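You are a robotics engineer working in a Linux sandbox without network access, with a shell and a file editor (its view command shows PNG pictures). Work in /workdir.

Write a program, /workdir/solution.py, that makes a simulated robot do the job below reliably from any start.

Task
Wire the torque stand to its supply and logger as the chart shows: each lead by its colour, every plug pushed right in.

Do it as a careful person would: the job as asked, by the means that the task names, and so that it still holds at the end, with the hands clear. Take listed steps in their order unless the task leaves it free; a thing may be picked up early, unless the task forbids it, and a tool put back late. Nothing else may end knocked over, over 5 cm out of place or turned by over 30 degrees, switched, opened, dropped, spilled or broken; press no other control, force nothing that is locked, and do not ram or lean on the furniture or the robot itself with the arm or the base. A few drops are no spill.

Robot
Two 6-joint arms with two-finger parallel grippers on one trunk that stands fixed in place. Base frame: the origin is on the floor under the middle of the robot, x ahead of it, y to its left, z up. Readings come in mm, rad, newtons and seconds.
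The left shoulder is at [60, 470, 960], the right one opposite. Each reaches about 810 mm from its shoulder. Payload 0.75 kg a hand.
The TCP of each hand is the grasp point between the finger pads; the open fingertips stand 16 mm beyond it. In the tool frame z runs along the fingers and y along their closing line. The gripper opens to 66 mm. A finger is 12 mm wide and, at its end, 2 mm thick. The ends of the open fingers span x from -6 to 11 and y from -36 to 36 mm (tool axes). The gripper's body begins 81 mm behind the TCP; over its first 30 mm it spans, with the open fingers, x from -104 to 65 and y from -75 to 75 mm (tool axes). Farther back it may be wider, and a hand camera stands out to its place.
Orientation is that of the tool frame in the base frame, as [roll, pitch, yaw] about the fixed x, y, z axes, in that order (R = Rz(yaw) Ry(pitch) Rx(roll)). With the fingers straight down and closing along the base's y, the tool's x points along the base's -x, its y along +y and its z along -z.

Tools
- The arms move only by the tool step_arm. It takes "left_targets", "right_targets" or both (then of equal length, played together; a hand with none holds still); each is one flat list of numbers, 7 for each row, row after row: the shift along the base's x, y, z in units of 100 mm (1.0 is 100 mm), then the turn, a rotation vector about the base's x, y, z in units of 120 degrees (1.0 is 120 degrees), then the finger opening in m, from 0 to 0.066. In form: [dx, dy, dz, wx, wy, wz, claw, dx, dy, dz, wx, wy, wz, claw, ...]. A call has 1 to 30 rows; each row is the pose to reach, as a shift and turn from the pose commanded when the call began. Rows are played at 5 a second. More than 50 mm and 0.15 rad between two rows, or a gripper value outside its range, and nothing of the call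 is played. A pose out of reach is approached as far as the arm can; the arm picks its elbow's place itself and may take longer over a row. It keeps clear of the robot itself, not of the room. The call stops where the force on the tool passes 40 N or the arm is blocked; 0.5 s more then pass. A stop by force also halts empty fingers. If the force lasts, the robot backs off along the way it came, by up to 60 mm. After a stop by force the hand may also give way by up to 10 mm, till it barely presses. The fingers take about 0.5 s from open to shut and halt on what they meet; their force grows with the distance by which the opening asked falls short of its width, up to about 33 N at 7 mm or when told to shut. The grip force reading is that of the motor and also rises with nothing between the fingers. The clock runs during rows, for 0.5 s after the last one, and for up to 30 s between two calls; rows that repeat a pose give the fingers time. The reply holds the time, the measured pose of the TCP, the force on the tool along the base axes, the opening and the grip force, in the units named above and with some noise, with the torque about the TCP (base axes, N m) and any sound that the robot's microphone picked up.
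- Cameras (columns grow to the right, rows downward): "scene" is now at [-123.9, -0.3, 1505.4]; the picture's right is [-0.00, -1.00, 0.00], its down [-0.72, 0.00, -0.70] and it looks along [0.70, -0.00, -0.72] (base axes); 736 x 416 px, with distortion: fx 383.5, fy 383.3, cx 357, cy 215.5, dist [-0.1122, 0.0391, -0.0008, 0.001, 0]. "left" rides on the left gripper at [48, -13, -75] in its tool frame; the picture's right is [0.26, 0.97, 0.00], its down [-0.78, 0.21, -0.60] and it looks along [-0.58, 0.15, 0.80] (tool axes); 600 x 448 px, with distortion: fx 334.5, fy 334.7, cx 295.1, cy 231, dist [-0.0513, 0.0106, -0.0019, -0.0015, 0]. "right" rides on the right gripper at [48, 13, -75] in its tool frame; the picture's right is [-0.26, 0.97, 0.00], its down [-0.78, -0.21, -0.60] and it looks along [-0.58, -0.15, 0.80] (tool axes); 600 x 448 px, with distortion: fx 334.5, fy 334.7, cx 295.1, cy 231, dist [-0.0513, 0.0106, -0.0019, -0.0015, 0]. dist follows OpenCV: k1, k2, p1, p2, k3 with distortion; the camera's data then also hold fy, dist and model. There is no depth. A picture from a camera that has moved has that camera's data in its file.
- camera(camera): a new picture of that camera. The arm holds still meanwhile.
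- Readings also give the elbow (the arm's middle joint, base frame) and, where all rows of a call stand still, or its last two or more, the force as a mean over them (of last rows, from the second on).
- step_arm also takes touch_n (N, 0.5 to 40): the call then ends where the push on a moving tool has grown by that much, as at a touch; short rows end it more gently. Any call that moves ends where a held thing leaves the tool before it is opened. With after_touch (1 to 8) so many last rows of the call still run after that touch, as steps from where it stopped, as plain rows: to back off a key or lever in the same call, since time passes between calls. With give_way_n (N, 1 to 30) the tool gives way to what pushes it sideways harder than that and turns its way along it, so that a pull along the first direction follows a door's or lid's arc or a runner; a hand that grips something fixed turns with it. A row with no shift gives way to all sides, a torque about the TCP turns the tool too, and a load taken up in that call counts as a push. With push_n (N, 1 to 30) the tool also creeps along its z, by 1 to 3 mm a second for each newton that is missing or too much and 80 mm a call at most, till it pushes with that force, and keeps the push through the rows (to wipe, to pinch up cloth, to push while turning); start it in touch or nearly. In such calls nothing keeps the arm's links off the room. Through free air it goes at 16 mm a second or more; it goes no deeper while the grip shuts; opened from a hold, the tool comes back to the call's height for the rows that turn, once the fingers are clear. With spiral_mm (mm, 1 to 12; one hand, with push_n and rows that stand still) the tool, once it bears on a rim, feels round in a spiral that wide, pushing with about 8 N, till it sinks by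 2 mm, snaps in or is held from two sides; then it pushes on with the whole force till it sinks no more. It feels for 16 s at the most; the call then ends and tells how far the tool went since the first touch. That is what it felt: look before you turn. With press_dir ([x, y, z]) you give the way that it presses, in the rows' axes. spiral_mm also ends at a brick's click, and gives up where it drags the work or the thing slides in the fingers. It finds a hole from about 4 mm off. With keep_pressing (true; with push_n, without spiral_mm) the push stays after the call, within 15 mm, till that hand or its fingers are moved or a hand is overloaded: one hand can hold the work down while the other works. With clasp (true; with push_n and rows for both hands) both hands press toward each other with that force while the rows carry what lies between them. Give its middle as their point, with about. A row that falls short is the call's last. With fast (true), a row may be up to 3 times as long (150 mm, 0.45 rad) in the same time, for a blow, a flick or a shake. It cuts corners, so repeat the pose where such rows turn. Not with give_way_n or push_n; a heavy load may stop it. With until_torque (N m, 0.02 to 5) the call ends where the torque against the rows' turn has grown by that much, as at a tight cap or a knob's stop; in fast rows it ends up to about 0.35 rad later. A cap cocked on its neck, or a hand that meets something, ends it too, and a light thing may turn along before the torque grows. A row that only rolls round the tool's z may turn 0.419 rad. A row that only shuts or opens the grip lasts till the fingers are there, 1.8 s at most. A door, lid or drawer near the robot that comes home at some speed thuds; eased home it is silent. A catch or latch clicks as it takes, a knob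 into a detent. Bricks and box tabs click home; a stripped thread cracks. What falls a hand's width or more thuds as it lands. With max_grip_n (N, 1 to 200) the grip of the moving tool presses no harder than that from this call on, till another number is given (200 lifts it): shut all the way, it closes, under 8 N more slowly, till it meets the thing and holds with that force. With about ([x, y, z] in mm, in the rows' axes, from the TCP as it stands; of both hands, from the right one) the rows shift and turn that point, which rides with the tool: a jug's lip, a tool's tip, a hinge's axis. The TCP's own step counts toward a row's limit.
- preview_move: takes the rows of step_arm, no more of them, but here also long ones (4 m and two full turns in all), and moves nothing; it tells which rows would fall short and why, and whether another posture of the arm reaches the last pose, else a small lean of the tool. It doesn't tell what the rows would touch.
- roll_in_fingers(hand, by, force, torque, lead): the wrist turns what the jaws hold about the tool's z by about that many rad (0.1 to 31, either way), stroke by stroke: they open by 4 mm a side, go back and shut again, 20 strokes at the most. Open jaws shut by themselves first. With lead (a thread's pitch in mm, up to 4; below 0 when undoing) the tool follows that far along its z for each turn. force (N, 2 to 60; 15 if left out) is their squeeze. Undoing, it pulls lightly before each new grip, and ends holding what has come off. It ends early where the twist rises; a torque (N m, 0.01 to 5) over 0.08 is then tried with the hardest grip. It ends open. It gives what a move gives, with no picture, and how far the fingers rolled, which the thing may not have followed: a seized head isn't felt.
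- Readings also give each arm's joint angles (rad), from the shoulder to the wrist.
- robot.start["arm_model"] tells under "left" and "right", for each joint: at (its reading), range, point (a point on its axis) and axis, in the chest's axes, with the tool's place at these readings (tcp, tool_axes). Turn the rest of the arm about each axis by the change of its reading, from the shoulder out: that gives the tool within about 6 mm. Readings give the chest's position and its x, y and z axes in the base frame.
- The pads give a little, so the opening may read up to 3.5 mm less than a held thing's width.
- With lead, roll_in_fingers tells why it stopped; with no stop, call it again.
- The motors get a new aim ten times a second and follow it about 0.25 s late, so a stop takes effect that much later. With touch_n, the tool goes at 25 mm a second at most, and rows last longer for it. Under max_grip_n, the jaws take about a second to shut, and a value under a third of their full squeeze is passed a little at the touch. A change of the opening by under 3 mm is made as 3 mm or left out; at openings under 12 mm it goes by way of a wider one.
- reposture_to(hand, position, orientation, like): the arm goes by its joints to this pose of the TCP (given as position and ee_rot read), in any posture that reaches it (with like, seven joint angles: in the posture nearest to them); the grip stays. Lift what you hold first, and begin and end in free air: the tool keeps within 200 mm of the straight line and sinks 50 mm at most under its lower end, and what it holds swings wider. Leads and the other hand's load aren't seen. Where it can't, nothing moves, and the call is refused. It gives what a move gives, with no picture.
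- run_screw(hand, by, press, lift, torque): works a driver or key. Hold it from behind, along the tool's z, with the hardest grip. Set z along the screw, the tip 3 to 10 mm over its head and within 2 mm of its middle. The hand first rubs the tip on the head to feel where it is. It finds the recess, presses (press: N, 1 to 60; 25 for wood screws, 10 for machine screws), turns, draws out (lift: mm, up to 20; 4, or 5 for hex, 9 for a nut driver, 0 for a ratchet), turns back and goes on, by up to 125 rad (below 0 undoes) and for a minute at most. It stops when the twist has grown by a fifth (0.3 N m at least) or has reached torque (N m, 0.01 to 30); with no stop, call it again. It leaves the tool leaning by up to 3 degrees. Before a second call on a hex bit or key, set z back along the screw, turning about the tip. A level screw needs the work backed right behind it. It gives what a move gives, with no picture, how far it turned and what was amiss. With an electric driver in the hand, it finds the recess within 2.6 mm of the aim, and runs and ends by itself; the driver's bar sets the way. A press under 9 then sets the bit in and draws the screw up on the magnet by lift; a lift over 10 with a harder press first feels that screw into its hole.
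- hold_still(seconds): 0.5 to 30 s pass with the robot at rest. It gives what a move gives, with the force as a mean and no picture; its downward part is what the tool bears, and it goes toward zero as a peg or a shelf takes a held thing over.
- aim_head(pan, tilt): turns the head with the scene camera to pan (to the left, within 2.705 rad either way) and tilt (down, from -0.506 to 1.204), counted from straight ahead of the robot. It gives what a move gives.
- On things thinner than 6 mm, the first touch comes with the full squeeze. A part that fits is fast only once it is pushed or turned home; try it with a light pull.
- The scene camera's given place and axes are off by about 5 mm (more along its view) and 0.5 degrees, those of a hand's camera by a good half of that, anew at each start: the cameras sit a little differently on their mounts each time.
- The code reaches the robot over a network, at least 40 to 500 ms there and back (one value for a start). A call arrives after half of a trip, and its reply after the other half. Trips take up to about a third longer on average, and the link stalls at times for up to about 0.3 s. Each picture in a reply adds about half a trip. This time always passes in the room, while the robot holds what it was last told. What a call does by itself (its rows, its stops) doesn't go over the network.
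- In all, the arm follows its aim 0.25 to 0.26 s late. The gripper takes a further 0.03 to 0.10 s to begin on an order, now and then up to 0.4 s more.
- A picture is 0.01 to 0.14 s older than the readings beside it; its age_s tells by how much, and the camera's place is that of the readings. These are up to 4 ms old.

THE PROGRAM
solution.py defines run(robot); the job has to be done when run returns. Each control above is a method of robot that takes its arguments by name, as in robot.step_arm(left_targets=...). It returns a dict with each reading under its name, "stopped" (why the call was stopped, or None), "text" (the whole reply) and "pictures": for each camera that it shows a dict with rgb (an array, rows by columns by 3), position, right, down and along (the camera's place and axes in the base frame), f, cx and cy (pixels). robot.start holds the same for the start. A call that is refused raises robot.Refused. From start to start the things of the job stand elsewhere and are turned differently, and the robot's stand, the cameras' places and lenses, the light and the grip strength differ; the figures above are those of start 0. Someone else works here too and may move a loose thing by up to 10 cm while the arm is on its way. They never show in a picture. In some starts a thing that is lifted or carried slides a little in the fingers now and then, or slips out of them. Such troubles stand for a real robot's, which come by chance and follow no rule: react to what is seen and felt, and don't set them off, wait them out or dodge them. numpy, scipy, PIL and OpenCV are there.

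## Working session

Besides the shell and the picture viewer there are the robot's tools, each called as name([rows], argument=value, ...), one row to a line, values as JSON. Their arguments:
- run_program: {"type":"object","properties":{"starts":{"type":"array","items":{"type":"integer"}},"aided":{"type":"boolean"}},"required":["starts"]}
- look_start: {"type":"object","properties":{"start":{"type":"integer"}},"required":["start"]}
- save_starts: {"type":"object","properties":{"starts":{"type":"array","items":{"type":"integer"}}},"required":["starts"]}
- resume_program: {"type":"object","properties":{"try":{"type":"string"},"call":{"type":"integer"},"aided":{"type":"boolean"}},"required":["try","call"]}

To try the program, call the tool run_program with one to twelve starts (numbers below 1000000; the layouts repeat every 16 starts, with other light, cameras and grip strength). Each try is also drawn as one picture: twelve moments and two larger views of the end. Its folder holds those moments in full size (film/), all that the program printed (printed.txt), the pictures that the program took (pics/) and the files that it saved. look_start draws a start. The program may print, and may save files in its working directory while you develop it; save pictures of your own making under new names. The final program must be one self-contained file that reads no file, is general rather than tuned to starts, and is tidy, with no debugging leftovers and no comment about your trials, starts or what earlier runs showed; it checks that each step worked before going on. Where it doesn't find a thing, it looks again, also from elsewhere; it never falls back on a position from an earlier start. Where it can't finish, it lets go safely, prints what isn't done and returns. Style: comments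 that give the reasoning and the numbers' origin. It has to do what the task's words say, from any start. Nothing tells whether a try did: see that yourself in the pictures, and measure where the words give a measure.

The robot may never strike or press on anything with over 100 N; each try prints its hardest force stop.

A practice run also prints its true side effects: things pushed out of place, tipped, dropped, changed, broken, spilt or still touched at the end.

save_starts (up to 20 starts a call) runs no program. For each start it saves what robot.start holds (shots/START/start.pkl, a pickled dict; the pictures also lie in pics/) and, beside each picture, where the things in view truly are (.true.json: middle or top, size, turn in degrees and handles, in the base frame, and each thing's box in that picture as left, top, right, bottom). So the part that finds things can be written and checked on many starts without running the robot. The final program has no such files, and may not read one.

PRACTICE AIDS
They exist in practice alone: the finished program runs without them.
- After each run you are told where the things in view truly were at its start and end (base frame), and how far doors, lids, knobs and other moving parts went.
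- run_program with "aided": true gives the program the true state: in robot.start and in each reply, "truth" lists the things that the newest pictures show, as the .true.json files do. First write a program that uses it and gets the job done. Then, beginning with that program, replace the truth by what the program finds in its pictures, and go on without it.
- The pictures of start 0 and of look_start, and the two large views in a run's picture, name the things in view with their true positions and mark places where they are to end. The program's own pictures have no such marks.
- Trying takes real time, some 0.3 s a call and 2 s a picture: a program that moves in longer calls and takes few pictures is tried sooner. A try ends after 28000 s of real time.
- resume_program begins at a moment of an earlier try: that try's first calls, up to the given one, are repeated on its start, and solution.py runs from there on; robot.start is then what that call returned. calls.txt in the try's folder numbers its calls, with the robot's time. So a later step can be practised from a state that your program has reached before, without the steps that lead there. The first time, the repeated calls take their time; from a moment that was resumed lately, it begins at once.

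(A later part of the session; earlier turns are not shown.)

```bash
cd /workdir; cat src/70_plugs.py; cat src/50_calib.py
```

```text
# ---------------------------------------------------------------- seeing plugs

# A plug's frame lies in the middle of its body's front face, with x along the pin. The body is an
# octagon, and a cone leads from it to the cord. The sizes were fitted to close pictures.
BODY_WIDTH, BODY_LENGTH, PLUG_LENGTH = 13.0, 27.0, 39.5
CONE_RADII = (4.4, 2.8)
CORD_RADIUS = 2.0
PINS = {"red": (10.0, 2.0), "blue": (10.0, 2.0),              # length and radius
        "black": (14.0, 1.3), "yellow": (14.0, 1.3), "white": (14.0, 1.3)}


def prism(sides, *rings):
    """The corners of a body of rings (x, radius) round the x axis, with a flat side down."""
    angles = (np.arange(sides) + 0.5) * 2 * np.pi / sides
    return np.array([(x, radius * np.sin(a), radius * np.cos(a)) for x, radius in rings for a in angles])


def plug_pieces(colour):
    """Body, cone, pin and the first stretch of cord."""
    corner, (length, radius) = BODY_WIDTH / 2 / np.cos(np.pi / 8), PINS[colour]
    return [prism(8, (0, corner), (-BODY_LENGTH, corner)),
            prism(24, (-BODY_LENGTH, CONE_RADII[0]), (-PLUG_LENGTH, CONE_RADII[1])),
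            prism(16, (0, radius), (length - 1, radius), (length, radius - 1)),
            prism(12, (-PLUG_LENGTH, CORD_RADIUS + 0.2), (-PLUG_LENGTH - 12, CORD_RADIUS + 1))]


def finger_pieces(opening):
    """The last 36 mm of the left and the right finger in the grip frame, as fitted to their outlines."""
    finger = np.array([(-5, 0, 0), (5, 0, 0), (-5, 1.64, 0), (5, 1.64, 0),
                       (-17, 3.27, -36), (-17, 3.67, -36), (12.4, 3.67, -36), (12.4, 17.1, -36)])
    return [(finger + Y * opening / 2) * [1, side, 1] for side in (1, -1)]


def ramp(value, low, high):
    return np.clip((value - low) / (high - low), 0, 1)


def greenness(rgb):
    """How much a colour looks like the bench's mat, from 0 to 1."""
    r, g, b = np.moveaxis(rgb + 4, -1, 0)
    return ramp(g / r, 1.15, 1.35) * ramp(g / b, 1.03, 1.15)


def likeness(rgb, colour, mat):
    """How much each pixel looks like a plug of this colour, from 0 to 1; `mat` is the mat's brightness."""
    r, g, b = np.moveaxis(rgb + 6, -1, 0)
    top, least = np.maximum(np.maximum(r, g), b), np.minimum(np.minimum(r, g), b)
    if colour == "red":
        return ramp(r / np.maximum(g, b), 1.3, 2.0)
    if colour == "blue":
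        return ramp(b / r, 1.4, 2.0) * ramp(b / g, 1.05, 1.35)
    if colour == "yellow":
        return ramp(g / b, 1.6, 2.3) * ramp(r / g, 0.8, 1.0) * ramp(g / r, 0.5, 0.65)
    if colour == "white":
        return ramp(least / top, 0.6, 0.75) * ramp(top / mat, 0.6, 0.9)
    return (1 - greenness(rgb)) * ramp(least / top, 0.45, 0.6) * (1 - ramp(top / mat, 0.6, 0.9))


def mat_brightness(view):
    green = view.rgb[::4, ::4][greenness(view.rgb[::4, ::4]) > 0.9]
    return float(np.percentile(green[:, 1], 65)) if len(green) > 50 else 110.0


def inside(pixels, corners, margin):
    """Which pixels lie within `margin` of the convex hull of some corners."""
    hull = cv2.convexHull(np.float32(corners))
    return np.array([cv2.pointPolygonTest(hull, (float(x), float(y)), True) > -margin for x, y in pixels], bool)


def outline(view, pieces, used, covers=(), gap=2.0):
    """Points along the joint outline of convex pieces.

    Gives each point as weights of all the pieces' corners, and its outward normal in the picture.
    `covers` are further pieces that may hide the outline.
    """
    corners = [view.project(piece) for piece in list(pieces) + list(covers)]
    first = np.cumsum([0] + [len(piece) for piece in pieces])
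    weights, normals = [], []
    for k in used:
        a = cv2.convexHull(np.float32(corners[k]), returnPoints=False).ravel()
        b = np.roll(a, -1)
        edges = corners[k][b] - corners[k][a]
        lengths = np.linalg.norm(edges, axis=1) + 1e-9
        ends = np.cumsum(lengths)
        along = np.arange(gap / 2, ends[-1], gap)
        edge = np.searchsorted(ends, along)
        part = 1 - (ends[edge] - along) / lengths[edge]
        pixels = corners[k][a[edge]] + part[:, None] * edges[edge]
        free = np.ones(len(along), bool)
        for m, other in enumerate(corners):
            if m != k:
                free &= ~inside(pixels, other, 2.0)
        weight = np.zeros((len(along), first[-1]))
        weight[np.arange(len(along)), first[k] + a[edge]] = 1 - part
        weight[np.arange(len(along)), first[k] + b[edge]] = part
        normal = edges[edge, ::-1] * [1, -1] / lengths[edge, None]
        normal *= np.sign(((pixels - corners[k].mean(0)) * normal).sum(1))[:, None]
        weights.append(weight[free])
        normals.append(normal[free])
    return np.vstack(weights), np.vstack(normals)


def find_edges(view, pixels, normals, reach, belongs):
    """Where along each normal a thing ends, to a fraction of a pixel; nan where no such edge shows.

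    `belongs` tells of colours how much they look like the thing.
    """
    if not len(pixels):
        return np.zeros(0)
    steps = np.arange(-reach - 3, reach + 3.01, 0.5)
    profile = view.sample(pixels[:, None] + steps[:, None] * normals[:, None])
    windows = np.lib.stride_tricks.sliding_window_view(np.nan_to_num(profile), 13, axis=1)
    own, beyond = windows[..., :3].mean(-1), windows[..., -3:].mean(-1)
    # The best place is where the thing's colour ends and the colour changes fastest.
    drop = belongs(own) - belongs(beyond)
    change = np.linalg.norm(windows[..., 4] - windows[..., 8], axis=-1)
    best = (ramp(drop, 0.2, 0.6) * change * (1 - 0.3 * (steps[6:-6] / reach) ** 2)).argmax(1)
    pick = np.arange(len(pixels)), best
    contrast = own[pick] - beyond[pick]
    # A blurred edge mixes two colours: summing the thing's share over the window tells where it lies.
    share = np.einsum("ncs,nc->ns", windows[pick] - beyond[pick][..., None], contrast)
    share /= (contrast ** 2).sum(1)[:, None] + 1e-6
    offset = (share[:, 2:-2].sum(1) - 4.5) / 2
    good = ((drop[pick] > 0.35) & (np.linalg.norm(contrast, axis=1) > 14) & (np.abs(offset) < 1)
            & np.isfinite(profile).all((1, 2)))
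    return np.where(good, steps[6:-6][best] + offset, np.nan)


Fit = namedtuple("Fit", "pose share")


def fit_outline(view, pieces, used, belongs, pose, spread, covers, reaches, keep_range):
    """Refine a pose until the pieces' outline lies on the picture's edges.

    `spread` is how far the pose may be off, as three shifts and three turns in its own axes. The outline
    tells the distance only by its size, and dark things look thin; `keep_range` leaves the distance as it is.
    Gives the pose and the share of the outline that was found there.
    """
    corners, spread, values = np.vstack(pieces), np.array(spread, float), np.zeros(6)
    middle = pieces[0].mean(0)
    ray = middle - pose.inverse()(view.pose.p)
    farther = np.r_[ray, np.cross(middle, ray)] / norm(ray) * spread
    prior = np.eye(6) + keep_range * np.outer(farther, farther) / 0.1 ** 2
    for reach in reaches:
        now = pose @ nudge(values * spread)
        weights, normals = outline(view, [now(piece) for piece in pieces], used, covers)
        points = weights @ corners
        pixels = view.project(now(points))
        found = find_edges(view, pixels, normals, reach, belongs)
        ok = np.isfinite(found)
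        if ok.sum() < 12:
            return Fit(pose, 0.0)
        edges = pixels[ok] + found[ok, None] * normals[ok]

        def misses(values):
            return ((view.project((pose @ nudge(values * spread))(points[ok])) - edges) * normals[ok]).sum(1)

        for _ in range(6):
            miss = misses(values)
            J = np.array([(misses(values + step) - miss) / 1e-3 for step in np.eye(6) * 1e-3]).T
            # Neighbouring points err alike, so each counts as if it were a pixel off; far ones count less.
            weight = 1 / (1 + (miss / (0.25 * reach)) ** 2)
            values = values - np.linalg.solve((J.T * weight) @ J + prior, (J.T * weight) @ miss + prior @ values)
    share = np.sum(np.abs(misses(values)) < 0.8) / len(pixels)
    return Fit(pose @ nudge(values * spread), float(share))


def fingers_in(view):
    return [view.arm.grip(view.q)(piece) for piece in finger_pieces(view.width)]


def fit_plug(view, colour, pose, spread, held=False, reaches=(8, 4, 2, 1.5), keep_range=False):
    mat = mat_brightness(view)

    def plastic(rgb):
        return likeness(rgb, colour, mat)

    # Of a held plug, only the finger on the camera's side hides a part.
    covers = fingers_in(view)
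    if held:
        covers = [covers[int(view.arm.mount.p[1] < 0)]]
    # The pin mirrors its surroundings, so only body and cone are fitted.
    return fit_outline(view, plug_pieces(colour), (0, 1), plastic, pose, spread, covers, reaches, keep_range)


# What speaks for a plug at a place, as (x, y, weight) in its frame: its colour on body, cone and cord,
# and none of it beside and ahead. Seen at a slant the body looks wider, hence the room round it.
PLUG_PATTERN = np.array(
    [(x, y, 1 / 12) for x in (-3, -10, -17, -24) for y in (-4, 0, 4)] + [(x, 0, 0.1) for x in (-33, -40, -48)]
    + [(x, side * y, -0.09) for x, y in ((-3, 12), (-13, 12), (-24, 12), (-38, 8), (-48, 8)) for side in (1, -1)]
    + [(x, y, -0.1) for x, y in ((10, 5), (10, -5), (14, 0), (21, 0), (27, 0))])

# How each colour differs from the mat in the head's pictures, in units of the mat's green.
FAR_COLOURS = {"red": (1.6, -0.6, -0.35), "blue": (0.0, 0.05, 1.4), "yellow": (2.2, 1.35, -0.15), "white": (1.9, 1.45, 1.7)}

Sighting = namedtuple("Sighting", "pose score")


def far_likeness(view, colour):
    """The share of a colour in each pixel, and of a pin's glint. From the head both mix with the mat."""
    green = np.float32(greenness(view.rgb) > 0.9)
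    cover = cv2.GaussianBlur(green, (0, 0), 7) + 1e-4
    mat = cv2.GaussianBlur(view.rgb * green[..., None], (0, 0), 7) / cover[..., None] + 1
    change = (view.rgb - mat) / mat[..., 1:2]
    if colour == "black":
        # A thin cord or a shadow is dark too, but keeps some of the mat's green.
        lost = 1 - (view.rgb[..., 1] - view.rgb[..., 0]) / np.maximum(mat[..., 1] - mat[..., 0], 1)
        share = ramp(lost, 0.35, 0.9) * ramp(-change[..., 1], 0.1, 0.3) * (1 - ramp(change[..., 0], 0.15, 0.35))
    else:
        wanted = np.array(FAR_COLOURS[colour])
        share = change @ wanted / (wanted @ wanted)
        agreement = share * norm(wanted) / (np.linalg.norm(change, axis=2) + 1e-3)
        share = np.clip(share, 0, 1.1) * ramp(agreement, 0.8, 0.93)
    glint = ramp(np.minimum(change[..., 0], change[..., 2] + 0.1), 0.05, 0.5)
    return np.float32(np.where(cover > 0.15, share, np.nan)), np.float32(glint)


def search_plugs(view, chance, places, height, glint=None):
    """The likeliest plugs at some places on a level plane, best first. `chance` is the picture's likeness."""
    places = np.c_[places, np.full(len(places), height)]
    likely = view.sample(view.project(places), chance) > 0.45
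    places = places[likely][::1 + likely.sum() // 2500]
    if not len(places):
        return []

    def seen(image, spots, yaw, unknown):
        spots = np.c_[np.add(spots, [BODY_LENGTH / 2, 0]), np.zeros(len(spots))] @ turn(Z * yaw).T
        return np.nan_to_num(view.sample(view.project(places[:, None] + spots), image), nan=unknown)

    yaws = np.radians(np.arange(-180, 180, 6))
    scores = np.array([seen(chance, PLUG_PATTERN[:, :2], yaw, 0.4) @ PLUG_PATTERN[:, 2] for yaw in yaws])
    if glint is not None:
        scores += [0.4 * np.maximum(seen(glint, [(8, 0), (11, 0), (9, 7), (9, -7)], yaw, 0) @ [0.5, 0.5, -0.5, -0.5], 0)
                   for yaw in yaws]
    score, yaw, found = scores.max(0), yaws[scores.argmax(0)], []
    while len(found) < 5 and score.max() > 0.3:
        i = score.argmax()
        found.append(Sighting(flat_pose(*places[i], yaw[i]) @ Pose((BODY_LENGTH / 2, 0, 0)), float(score[i])))
        score[block_distance(found[-1].pose.inverse()(places), (-40, 0, 0), (5, 0, 0)) < 12] = 0
    return found


def plugs_from_head(view, colour, row):
    """Plugs on the strip of bench between its front edge and the panels; `row` is the stand's pose."""
    places = grid(np.arange(-BENCH_FRONT, -8, 2.0), np.arange(-640, 640, 2.0))
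    places = row(np.c_[places, np.zeros(len(places))])[:, :2]
    chance, glint = far_likeness(view, colour)
    return search_plugs(view, chance, places, row.p[2] + BODY_WIDTH / 2, glint if colour == "black" else None)


def plugs_from_hand(view, colour, near, radius, bench):
    """Plugs within some distance of a place, each fitted to its outline, the nearest first."""
    chance = np.float32(likeness(view.rgb, colour, mat_brightness(view)))
    # What the fingers hide is unknown. Above their ends they go on as a fan out of the picture.
    for piece in fingers_in(view):
        corners = view.project(piece)
        cv2.fillConvexPoly(chance, np.int32(cv2.convexHull(np.float32(
            np.vstack([corners, 4 * corners[4:] - 3 * corners[:4].mean(0)])))), np.nan)
    step = 1.0 + radius / 40
    places = grid(*[np.arange(-radius, radius + 1, step)] * 2)
    places = places[np.linalg.norm(places, axis=1) <= radius] + near[:2]
    found = []
    for seen in search_plugs(view, chance, places, bench + BODY_WIDTH / 2)[:3]:
        if seen.score > 0.55:
            fit = fit_plug(view, colour, seen.pose, [4, 4, 2.5, 0.2, 0.06, 0.15], reaches=(12, 8, 4, 2, 1.5))
            if fit.share > 0.4:
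                found.append(Fit(lying(fit.pose, view, bench), fit.share))
    return sorted(found, key=lambda fit: norm(body_middle(fit.pose)[:2] - near[:2]))


def body_middle(plug):
    return plug((-BODY_LENGTH / 2, 0, 0))



def lying(plug, view, bench):
    """A fitted plug, level and at the bench's distance; only one that is clearly higher lies on a cord."""
    middle, height = body_middle(plug), bench + BODY_WIDTH / 2
    if middle[2] < height + 1.8:
        middle = middle + (middle - view.pose.p) * (height - middle[2]) / (middle[2] - view.pose.p[2])
    return flat_pose(*middle, plug.yaw) @ Pose((BODY_LENGTH / 2, 0, 0))

# ---------------------------------------------------------------- calibration

# What the calibrated readings still miss from one posture to the next, as shifts and turns of the hand.
POSE_NOISE = np.array([0.4, 0.4, 0.4, 0.003, 0.003, 0.003])
PIXEL_NOISE = 0.2


class Calibration:
    """Finds the joints' zero errors, the cameras' mounts and the boxes' poses together, from views of the panels."""

    # How far each may be off: per arm six joints, the camera's shift and its turn, after the robot's
    # description; the row's x, y, z and yaw from the head's view; and each box's x, y and yaw in the row.
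    SPREAD = np.r_[([0.04] * 6 + [5] * 3 + [0.007] * 3) * 2, [12, 12, 1.5, 0.02], [1, 1, 0.003] * 3]

    def __init__(self, arms, row):
        self.arms, self.first_row = arms, row
        self.sightings = []
        self.values = np.zeros(len(self.SPREAD))
        self.room = Room(self.unpack(self.values)[1])

    def unpack(self, values):
        values = values * self.SPREAD
        arms = {arm: (part[:6], arm.given_mount @ nudge(part[6:]))
                for arm, part in zip(self.arms, values[:24].reshape(2, 12))}
        row = self.first_row @ flat_pose(*values[24:28])
        boxes = [row @ flat_pose(x, box.place + y, 0, yaw)
                 for box, (x, y, yaw) in zip(BOXES, values[28:].reshape(3, 3))]
        return arms, boxes

    def add(self, view, reach):
        """Take in the panels that a picture shows; tells which they are."""
        marks = dark_marks(view)
        found = {i: match for i, (box, pose) in enumerate(zip(BOXES, self.room.boxes))
                 if (match := match_panel(view, marks, box, pose, reach)) is not None}
        if found:
            # All marks of a view share the error of its pose, so that part of their misfit counts less.
            points = np.vstack([self.room.boxes[i](local) for i, (local, _) in found.items()])
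            hand = view.arm.grip(view.q)
            spread = np.array([(view.project(points, hand @ nudge(six) @ hand.inverse() @ view.pose)
                                - view.project(points)).ravel() for six in np.diag(POSE_NOISE)])
            covariance = spread.T @ spread + PIXEL_NOISE ** 2 * np.eye(points.size // 3 * 2)
            self.sightings.append((view, found, np.linalg.inv(np.linalg.cholesky(covariance))))
            self.solve()
        return list(found)

    def misfits(self, values):
        arms, boxes = self.unpack(values)
        out = []
        for view, found, whiten in self.sightings:
            zero, mount = arms[view.arm]
            pose = view.arm.chain.pose(view.q + zero) @ mount
            out.append(whiten @ np.concatenate([(view.project(boxes[i](local), pose) - pixels).ravel()
                                                for i, (local, pixels) in found.items()]))
        return out

    def solve(self):
        self.values = least_squares(lambda values: np.concatenate(self.misfits(values) + [values]),
                                    self.values, max_nfev=8).x
        arms, self.room.boxes = self.unpack(self.values)
        for arm, (zero, mount) in arms.items():
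            arm.zero, arm.mount = zero, mount


def calibrate(arm, calibration):
    """Show the stand and the arm's own box to its camera from postures that differ as much as possible."""
    room = calibration.room
    # Where to aim: a box and a spot left of its middle (mirrored for the right arm), yaw, tilt and roll.
    aims = list(product(((1 - arm.side, 25), (1 - arm.side, -25), (1, 55), (1, 15)),
                        (0.0, -0.45, -0.9, 0.45), (0.8, 0.55, 0.3), (0.0, -0.4, 0.4)))

    def postures(distance, margin):
        for (box, spot), yaw, tilt, roll in aims:
            aim = room.boxes[box] @ flat_pose(0, spot * arm.side, 40 + margin / 2, yaw * arm.side)
            grip = aim @ Pose((-distance, 0, 0), hand_axes(tilt, roll * arm.side))
            if room.clearance(grip(hand_points(66))) > margin:
                q = arm.joints_for(grip)
                if q is not None and arm.chain.room(q) > 0.1:
                    yield q

    tried, good = [], 0
    while good < 11 and len(tried) < 20:
        # Until two views have told where the panel is, the hand may be 25 mm from where it is thought.
        rough = good < 2
        choice = list(postures(125, 50) if rough else postures((60, 95)[good % 2], 20))
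        if not choice:
            break
        # The three big joints turn through smaller angles than the wrist, so they count more.
        q = max(choice, key=lambda q: min((norm((q - old) * [4, 4, 4, 1, 2, 1]) for old in tried), default=0))
        tried.append(q)
        try:
            travel(arm, q, room, 30 if rough else 10, 25)
        except Trouble:
            continue
        good += bool(calibration.add(arm.look(), 45 if rough else 20))
    return good
```

```bash
cd /workdir; cp -r src bak/src2; python3 dev/build.py dev; cat dev/v.py dev/st.py dev/build.py
```

```text
import sys,pickle,glob,cv2,numpy as np
# v.py run zoom cols x,y,w,h call call ... : the last picture at or before each call
run='/workdir/runs/'+sys.argv[1]; z=float(sys.argv[2]); cols=int(sys.argv[3]); x,y,w,h=map(int,sys.argv[4].split(','))
def index(run):
    L=pickle.load(open(run+'/log.pkl','rb')); n=int(open(run+'/calls.txt').read().split('\n')[-2].split()[0]); base=n-(len(L)-1)
    files=[f for f in sorted(glob.glob(run+'/pics/*.png'),key=lambda f:int(f.split('/')[-1].split('_')[0])) if not f.split('/')[-1].startswith('000_')]
    cams=[i+base for i,e in enumerate(L) if i and e[2].get('pictures')]; return dict(zip(cams,files[-len(cams):]))
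I=index(run); ims=[]
for a in sys.argv[5:]:
    if a.startswith('0') and '_' in a: I=index('/workdir/runs/'+a); continue
    ks=[k for k in I if int(a.split('-')[0])<=k<=int(a.split('-')[1])] if '-' in a else [max(k for k in I if k<=int(a))]
    for k in ks:
        im=cv2.imread(I[k]); im=im if 'scene' in I[k] else im[::-1,::-1]
        im=cv2.resize(im[y:y+h,x:x+w] if 'scene' not in I[k] else cv2.resize(im[120:340,130:620],(w,w*220//490)),None,fx=z,fy=z,interpolation=cv2.INTER_CUBIC if z>1 else cv2.INTER_AREA)
        o=np.zeros((round(h*z),round(w*z),3),np.uint8); im=im[:o.shape[0],:o.shape[1]]; o[:im.shape[0],:im.shape[1]]=im
        cv2.putText(o,str(k),(3,12),0,.45,(0,255,255),1); ims.append(o)
ims+=[ims[0]*0]*(-len(ims)%cols); cv2.imwrite('/workdir/tmp/a.png',np.vstack([np.hstack(ims[i:i+cols]) for i in range(0,len(ims),cols)]))
import sys,re,numpy as np
def vec(s): return [np.array(m.split(),float) for m in re.findall(r'\[([-\d. e+]+)\]',s)[1:]]
def attempts(run):
    cur=None; A=[]; head=''
    for l in open(run+'/out.txt'):
        w=l.split()
        if len(w)<2: continue
        if w[1]=='==': head=' '.join(w[2:4])+' '+' '.join(w[4:]).split('[')[0]; n=0
        if w[1]=='step' and w[2]=='-6': cur=dict(head=head,call=w[0],steps=[],press=[],ok=False,n=n); n+=1; A.append(cur)
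        if w[1]=='step': cur['steps'].append(vec(l))
        if w[1]=='press': cur['press'].append([float(w[2])]+vec(l))
        if 'snap' in l and cur: cur['ok']=True
    return A
if __name__=='__main__':
  for run in sys.argv[2:]:
    seen={}
    for a in attempts(run):
        seen[a['head']]=seen.get(a['head'],0)+1
        if a['ok'] or seen[a['head']]<=int(sys.argv[1]): print(run[-2:],a['call'],a['head'][:30].ljust(30),a['n'],'OK ' if a['ok'] else '-- ','%.1f %.1f'%tuple(a['steps'][-1][0][1:]),'| %.1f'%a['steps'][-1][0][0],' '.join('%.1f'%p[1][0] for p in a['press']),'F %.0f'%a['press'][-1][2][0] if a['press'] else '')
import sys, glob, re, pickle, base64
# build.py [dev files...] [run:call] -> solution.py;   lines ending in "#DEV" are dropped from the final file
parts=sorted(glob.glob('/workdir/src/*.py'))
txt=''.join(open(p).read() for p in parts).rstrip()+'\n'
open('/workdir/dev/prog.py','w').write(txt+'\ndef note(*a): pass\ndef checkpoint(*a): pass\n')
args=sys.argv[1:]; ck=''
if args==['final']: open('/workdir/solution.py','w').write(''.join(l for l in txt.splitlines(True) if not l.rstrip().endswith('#DEV')))
elif args:
    if ':' in args[-1]:
        run,n=args.pop().split(':'); C=pickle.load(open(f'/workdir/runs/{run}/cks.pkl','rb'))
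        if int(n) not in C: sys.exit('checkpoints: %s'%sorted(C))
        ck='_CK=(%d,%r)\n'%(int(n),base64.b64encode(C[int(n)]))
    open('/workdir/solution.py','w').write(txt+'\n'+ck+''.join(open('/workdir/dev/'+f).read()+'\n' for f in [a for a in args if a!='dev']+['wrap.py']))
```

run_program(starts=[0,8,12,1], aided=false)

```text
start 0: the program ran to its end; ended at 648 s after 370 calls; force stops 0; side effects: none; picture: runs/020_start0/film.png
truly, at the start (base frame, mm): red lead middle [357.0, 430.0, 743.0]; red plug middle [374.0, 298.0, 746.0], turned 16.0 degrees; red plug middle [411.0, 309.0, 746.0], turned 16.0 degrees; blue lead middle [491.0, 354.0, 743.0]; blue plug middle [439.0, 232.0, 746.0], turned -26.0 degrees; blue plug middle [473.0, 216.0, 746.0], turned -26.0 degrees; black lead middle [395.0, -9.0, 742.0]; black plug middle [432.0, 109.0, 746.0], turned 32.0 degrees; black plug middle [465.0, 128.0, 746.0], turned 32.0 degrees; yellow lead middle [447.0, -124.0, 743.0]; yellow plug middle [421.0, 3.0, 746.0], turned 3.0 degrees; yellow plug middle [459.0, 5.0, 746.0], turned 3.0 degrees; white lead middle [416.0, -304.0, 743.0]; white plug middle [365.0, -180.0, 746.0], turned 14.0 degrees; white plug middle [402.0, -171.0, 746.0], turned 14.0 degrees
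truly, at the end (base frame, mm): red lead middle [395.0, 252.0, 759.0]; red plug middle [509.0, 131.0, 781.0], turned 89.0 degrees; red plug middle [509.0, 370.0, 781.0], turned 90.0 degrees; blue lead middle [491.0, 354.0, 743.0]; blue plug middle [439.0, 232.0, 746.0], turned -26.0 degrees; blue plug middle [473.0, 216.0, 746.0], turned -26.0 degrees; black lead middle [337.0, -44.0, 743.0]; black plug middle [412.0, 76.0, 746.0], turned 15.0 degrees; black plug middle [395.0, 102.0, 747.0], turned 4.0 degrees; yellow lead middle [392.0, -121.0, 765.0]; yellow plug middle [512.0, -31.0, 782.0], turned -91.0 degrees; yellow plug middle [512.0, -210.0, 782.0], turned -90.0 degrees; white lead middle [404.0, -127.0, 772.0]; white plug middle [511.0, 22.0, 782.0], turned -88.0 degrees; white plug middle [512.0, -270.0, 782.0], turned -90.0 degrees
dev: stopped after troubles

start 8: the program ran to its end; ended at 836 s after 448 calls; force stops 0; side effects: ts black lead a is still touched; picture: runs/020_start8/film.png
truly, at the start (base frame, mm): red lead middle [340.0, 351.0, 743.0]; red plug middle [337.0, 218.0, 746.0], turned 7.0 degrees; red plug middle [375.0, 223.0, 746.0], turned 7.0 degrees; blue lead middle [450.0, 316.0, 743.0]; blue plug middle [430.0, 180.0, 746.0], turned 0.0 degrees; blue plug middle [468.0, 180.0, 746.0], turned 0.0 degrees; black lead middle [411.0, -132.0, 742.0]; black plug middle [440.0, 0.0, 746.0], turned 22.0 degrees; black plug middle [476.0, 15.0, 746.0], turned 22.0 degrees; yellow lead middle [419.0, -251.0, 743.0]; yellow plug middle [440.0, -122.0, 747.0], turned -30.0 degrees; yellow plug middle [473.0, -140.0, 746.0], turned -30.0 degrees; white lead middle [363.0, -407.0, 743.0]; white plug middle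 [344.0, -274.0, 746.0], turned 0.0 degrees; white plug middle [382.0, -274.0, 746.0], turned 0.0 degrees
truly, at the end (base frame, mm): red lead middle [394.0, 191.0, 761.0]; red plug middle [509.0, 81.0, 782.0], turned 89.0 degrees; red plug middle [508.0, 320.0, 782.0], turned 91.0 degrees; blue lead middle [393.0, 161.0, 758.0]; blue plug middle [509.0, 28.0, 782.0], turned 86.0 degrees; blue plug middle [509.0, 260.0, 782.0], turned 91.0 degrees; black lead middle [386.0, -145.0, 746.0]; black plug middle [462.0, -202.0, 775.0], turned -88.0 degrees; black plug middle [479.0, 29.0, 746.0], turned 15.0 degrees; yellow lead middle [394.0, -177.0, 757.0]; yellow plug middle [512.0, -81.0, 782.0], turned -90.0 degrees; white lead middle [411.0, -157.0, 773.0]; white plug middle [512.0, -27.0, 782.0], turned -90.0 degrees; white plug middle [396.0, -290.0, 747.0], turned -145.0 degrees
dev: stopped after troubles

start 12: the program ran to its end; ended at 1101 s after 617 calls; force stops 0; side effects: none; picture: runs/020_start12/film.png
truly, at the start (base frame, mm): red lead middle [270.0, 388.0, 741.0]; red plug middle [315.0, 263.0, 746.0], turned 28.0 degrees; red plug middle [348.0, 281.0, 746.0], turned 28.0 degrees; blue lead middle [441.0, 324.0, 743.0]; blue plug middle [400.0, 194.0, 746.0], turned -14.0 degrees; blue plug middle [437.0, 185.0, 746.0], turned -14.0 degrees; black lead middle [380.0, -153.0, 743.0]; black plug middle [402.0, 13.0, 746.0], turned -14.0 degrees; black plug middle [439.0, 3.0, 746.0], turned -13.0 degrees; yellow lead middle [425.0, -221.0, 743.0]; yellow plug middle [386.0, -97.0, 746.0], turned 9.0 degrees; yellow plug middle [431.0, -91.0, 746.0], turned 3.0 degrees; white lead middle [344.0, -347.0,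 743.0]; white plug middle [327.0, -214.0, 746.0], turned -1.0 degrees; white plug middle [363.0, -215.0, 747.0], turned -1.0 degrees
truly, at the end (base frame, mm): red lead middle [345.0, 199.0, 759.0]; red plug middle [459.0, 81.0, 781.0], turned 89.0 degrees; red plug middle [459.0, 320.0, 782.0], turned 91.0 degrees; blue lead middle [356.0, 146.0, 759.0]; blue plug middle [459.0, 260.0, 782.0], turned 91.0 degrees; blue plug middle [459.0, 27.0, 782.0], turned 90.0 degrees; black lead middle [337.0, -7.0, 757.0]; black plug middle [462.0, 200.0, 782.0], turned -90.0 degrees; black plug middle [462.0, -200.0, 782.0], turned -90.0 degrees; yellow lead middle [421.0, -188.0, 760.0]; yellow plug middle [462.0, -81.0, 781.0], turned -90.0 degrees; yellow plug middle [462.0, -260.0, 782.0], turned -90.0 degrees; white lead middle [356.0, -174.0, 761.0]; white plug middle [462.0, -28.0, 782.0], turned -88.0 degrees; white plug middle [462.0, -320.0, 782.0], turned -91.0 degrees
all five leads are wired

start 1: the program ran to its end; ended at 670 s after 345 calls; force stops 0; side effects: none; picture: runs/020_start1/film.png
truly, at the start (base frame, mm): red lead middle [401.0, 355.0, 744.0]; red plug middle [323.0, 248.0, 747.0], turned -30.0 degrees; red plug middle [361.0, 228.0, 747.0], turned -30.0 degrees; blue lead middle [391.0, 300.0, 743.0]; blue plug middle [414.0, 163.0, 746.0], turned 18.0 degrees; blue plug middle [451.0, 178.0, 746.0], turned 13.0 degrees; black lead middle [365.0, -84.0, 742.0]; black plug middle [315.0, 67.0, 746.0], turned 27.0 degrees; black plug middle [349.0, 84.0, 746.0], turned 27.0 degrees; yellow lead middle [425.0, -278.0, 744.0]; yellow plug middle [408.0, -150.0, 746.0], turned 2.0 degrees; yellow plug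 middle [446.0, -150.0, 746.0], turned -1.0 degrees; white lead middle [400.0, -384.0, 744.0]; white plug middle [320.0, -278.0, 746.0], turned 32.0 degrees; white plug middle [353.0, -258.0, 746.0], turned 28.0 degrees
truly, at the end (base frame, mm): red lead middle [345.0, 206.0, 761.0]; red plug middle [459.0, 81.0, 782.0], turned 90.0 degrees; red plug middle [459.0, 320.0, 782.0], turned 90.0 degrees; blue lead middle [325.0, 274.0, 751.0]; blue plug middle [422.0, 163.0, 746.0], turned 61.0 degrees; blue plug middle [460.0, 355.0, 752.0], turned 118.0 degrees; black lead middle [257.0, -113.0, 704.0]; black plug middle [314.0, 56.0, 747.0], turned -25.0 degrees; black plug middle [406.0, -195.0, 747.0], turned -79.0 degrees; yellow lead middle [419.0, -342.0, 763.0]; yellow plug middle [468.0, -380.0, 757.0], turned 167.0 degrees; yellow plug middle [462.0, -260.0, 782.0], turned -90.0 degrees; white lead middle [360.0, -172.0, 762.0]; white plug middle [462.0, -27.0, 782.0], turned -90.0 degrees; white plug middle [462.0, -320.0, 782.0], turned -90.0 degrees
dev: stopped after troubles
```

```bash
cd /workdir; for s in 0 8 12 1; do echo "--- $s"; grep -E "==|PRINT|STOPPED|MISS|rest at|TEXT|real" runs/020_start$s/out.txt | cut -c1-150; done
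```

```text
--- 0
[63] == white right LOGGER CH 3 [-127.  -228.     6.5] 102.00
[88] MISS
[106] TEXT heard: snap
[115] == red left SUPPLY OUT 1 [-115.   262.     6.5] -72.00
[139] MISS
[157] TEXT heard: snap
[166] == black left LOGGER CH 1 [-61.   74.    6.5] 120.00
[176] rest at [-118.5    36.26    6.5 ] 60.18 0.00
[179] STOPPED stopped in row 8 (left hand): the force on the tool changed by as much as was asked; the commanded pose now lies on the row's line, as f
[186] == red left STAND MOTOR [-151.   244.     6.5] -54.00
[214] TEXT heard: snap
[223] == black right LOGGER CH 1 [-115.    22.     6.5] 102.00
[225] PRINT no black plug where one was seen; looking again
[232] == blue left SUPPLY OUT 2 [-53.  168.    6.5] -114.00
[236] PRINT the left hand can't get at the blue plug; looking again
[243] == yellow right LOGGER CH 2 [-69.  -46.    6.5] 90.00
[270] TEXT heard: snap
[279] == yellow right STAND SPEED [-149.   -72.     6.5] 72.00
[306] TEXT heard: snap
[315] == white right STAND TORQUE [-201.  -170.     6.5] 66.00
[344] TEXT heard: snap
[353] == black right LOGGER CH 1 [-117.    22.     6.5] 102.00
[359] PRINT the black plug doesn't keep its place; looking again
[366] == blue left SUPPLY OUT 2 [-53.  168.    6.5] -114.00
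[370] PRINT the left hand can't get at the blue plug; looking again
[370] real 685.29 cpu 50.60
--- 8
[62] == red left STAND MOTOR [-185.   222.     6.5] -78.00
[89] TEXT heard: snap
[98] == red left SUPPLY OUT 1 [-115.   222.     6.5] 36.00
[129] TEXT heard: snap
[137] == yellow right STAND SPEED [ -85.  -118.     6.5] 60.00
[164] TEXT heard: snap
[173] == yellow right LOGGER CH 2 [ -47.  -134.     6.5] 6.00
[200] TEXT heard: snap
[209] == white right STAND TORQUE [-181.  -272.     6.5] 90.00
[236] TEXT heard: snap
[245] == blue left SUPPLY OUT 2 [-55.  182.    6.5] -90.00
[273] TEXT heard: snap
[282] == black right LOGGER CH 1 [-45.   32.    6.5] 120.00
[284] PRINT no black plug where one was seen; looking again
[291] == black right LOGGER CH 1 [-45.   32.    6.5] 120.00
[295] PRINT no black plug where one was seen; looking again
[302] == blue left STAND BRAKE [-93.  188.    6.5] -78.00
[331] TEXT heard: snap
[340] == black right SUPPLY MON [-177.  -640.     6.5] 162.00
[343] PRINT no black plug where one was seen; looking again
[351] == black right LOGGER CH 1 [-85.    4.    6.5] 120.00
[382] MISS
[403] MISS
[424] MISS
[445] MISS
[448] PRINT the black plug doesn't go into LOGGER CH 1; looking again
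[448] real 881.43 cpu 49.26
--- 12
[64] == red left STAND MOTOR [-157.   268.     6.5] -60.00
[94] TEXT heard: snap
[102] == red left SUPPLY OUT 1 [-107.   280.     6.5] 42.00
[127] TEXT heard: snap
[136] == white right LOGGER CH 3 [-115.  -214.     6.5] 90.00
[164] TEXT heard: snap
[173] == black right LOGGER CH 1 [-39.    2.    6.5] 78.00
[205] MISS
[226] TEXT heard: snap
[234] == white right STAND TORQUE [-159.  -220.     6.5] 66.00
[258] MISS
[272] MISS
[286] MISS
[300] MISS
[303] PRINT the white plug doesn't go into STAND TORQUE; looking again
[311] == yellow right LOGGER CH 2 [-45.  -90.    6.5] 90.00
[339] TEXT heard: snap
[348] == yellow right STAND SPEED [-91.  -96.    6.5] 96.00
[378] TEXT heard: snap
[387] == blue left SUPPLY OUT 2 [-35.  188.    6.5] -102.00
[397] rest at [-131.5   163.74    6.5 ] -120.45 0.00
[407] == blue left SUPPLY OUT 2 [-77.  176.    6.5] -78.00
[434] TEXT heard: snap
[443] == black left SUPPLY MON [-81.   -4.    6.5] 66.00
[475] MISS
[496] MISS
[517] MISS
[537] TEXT heard: snap
[546] == white right STAND TORQUE [-63.  -30.    6.5] 54.00
[573] TEXT heard: snap
[584] == blue left STAND BRAKE [-125.   178.     6.5] -102.00
[610] TEXT heard: snap
[617] PRINT all five leads are wired
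[617] real 1162.58 cpu 56.12
--- 1
[64] == white right STAND TORQUE [-155.  -284.     6.5] 120.00
[90] TEXT heard: snap
[99] == white right LOGGER CH 3 [-103.  -236.     6.5] 72.00
[126] TEXT heard: snap
[135] == yellow right LOGGER CH 2 [ -39.  -180.     6.5] 90.00
[163] TEXT heard: snap
[172] == black right LOGGER CH 1 [-129.    82.     6.5] 114.00
[204] MISS
[225] MISS
[245] MISS
[249] PRINT the black plug is not between the fingers; looking again
[256] == red left STAND MOTOR [-153.   248.     6.5] -120.00
[282] TEXT heard: snap
[291] == red left SUPPLY OUT 1 [-87.  190.    6.5] -66.00
[316] TEXT heard: snap
[325] == blue left SUPPLY OUT 2 [-17.  356.    6.5] 30.00
[327] PRINT the left hand can't get at the blue plug; looking again
[334] == black right LOGGER CH 1 [ -75.  -198.     6.5] 6.00
[336] PRINT no black plug where one was seen; looking again
[343] == blue left SUPPLY OUT 2 [-15.  356.    6.5] 30.00
[345] PRINT the left hand can't get at the blue plug; looking again
[345] real 777.16 cpu 48.34
```

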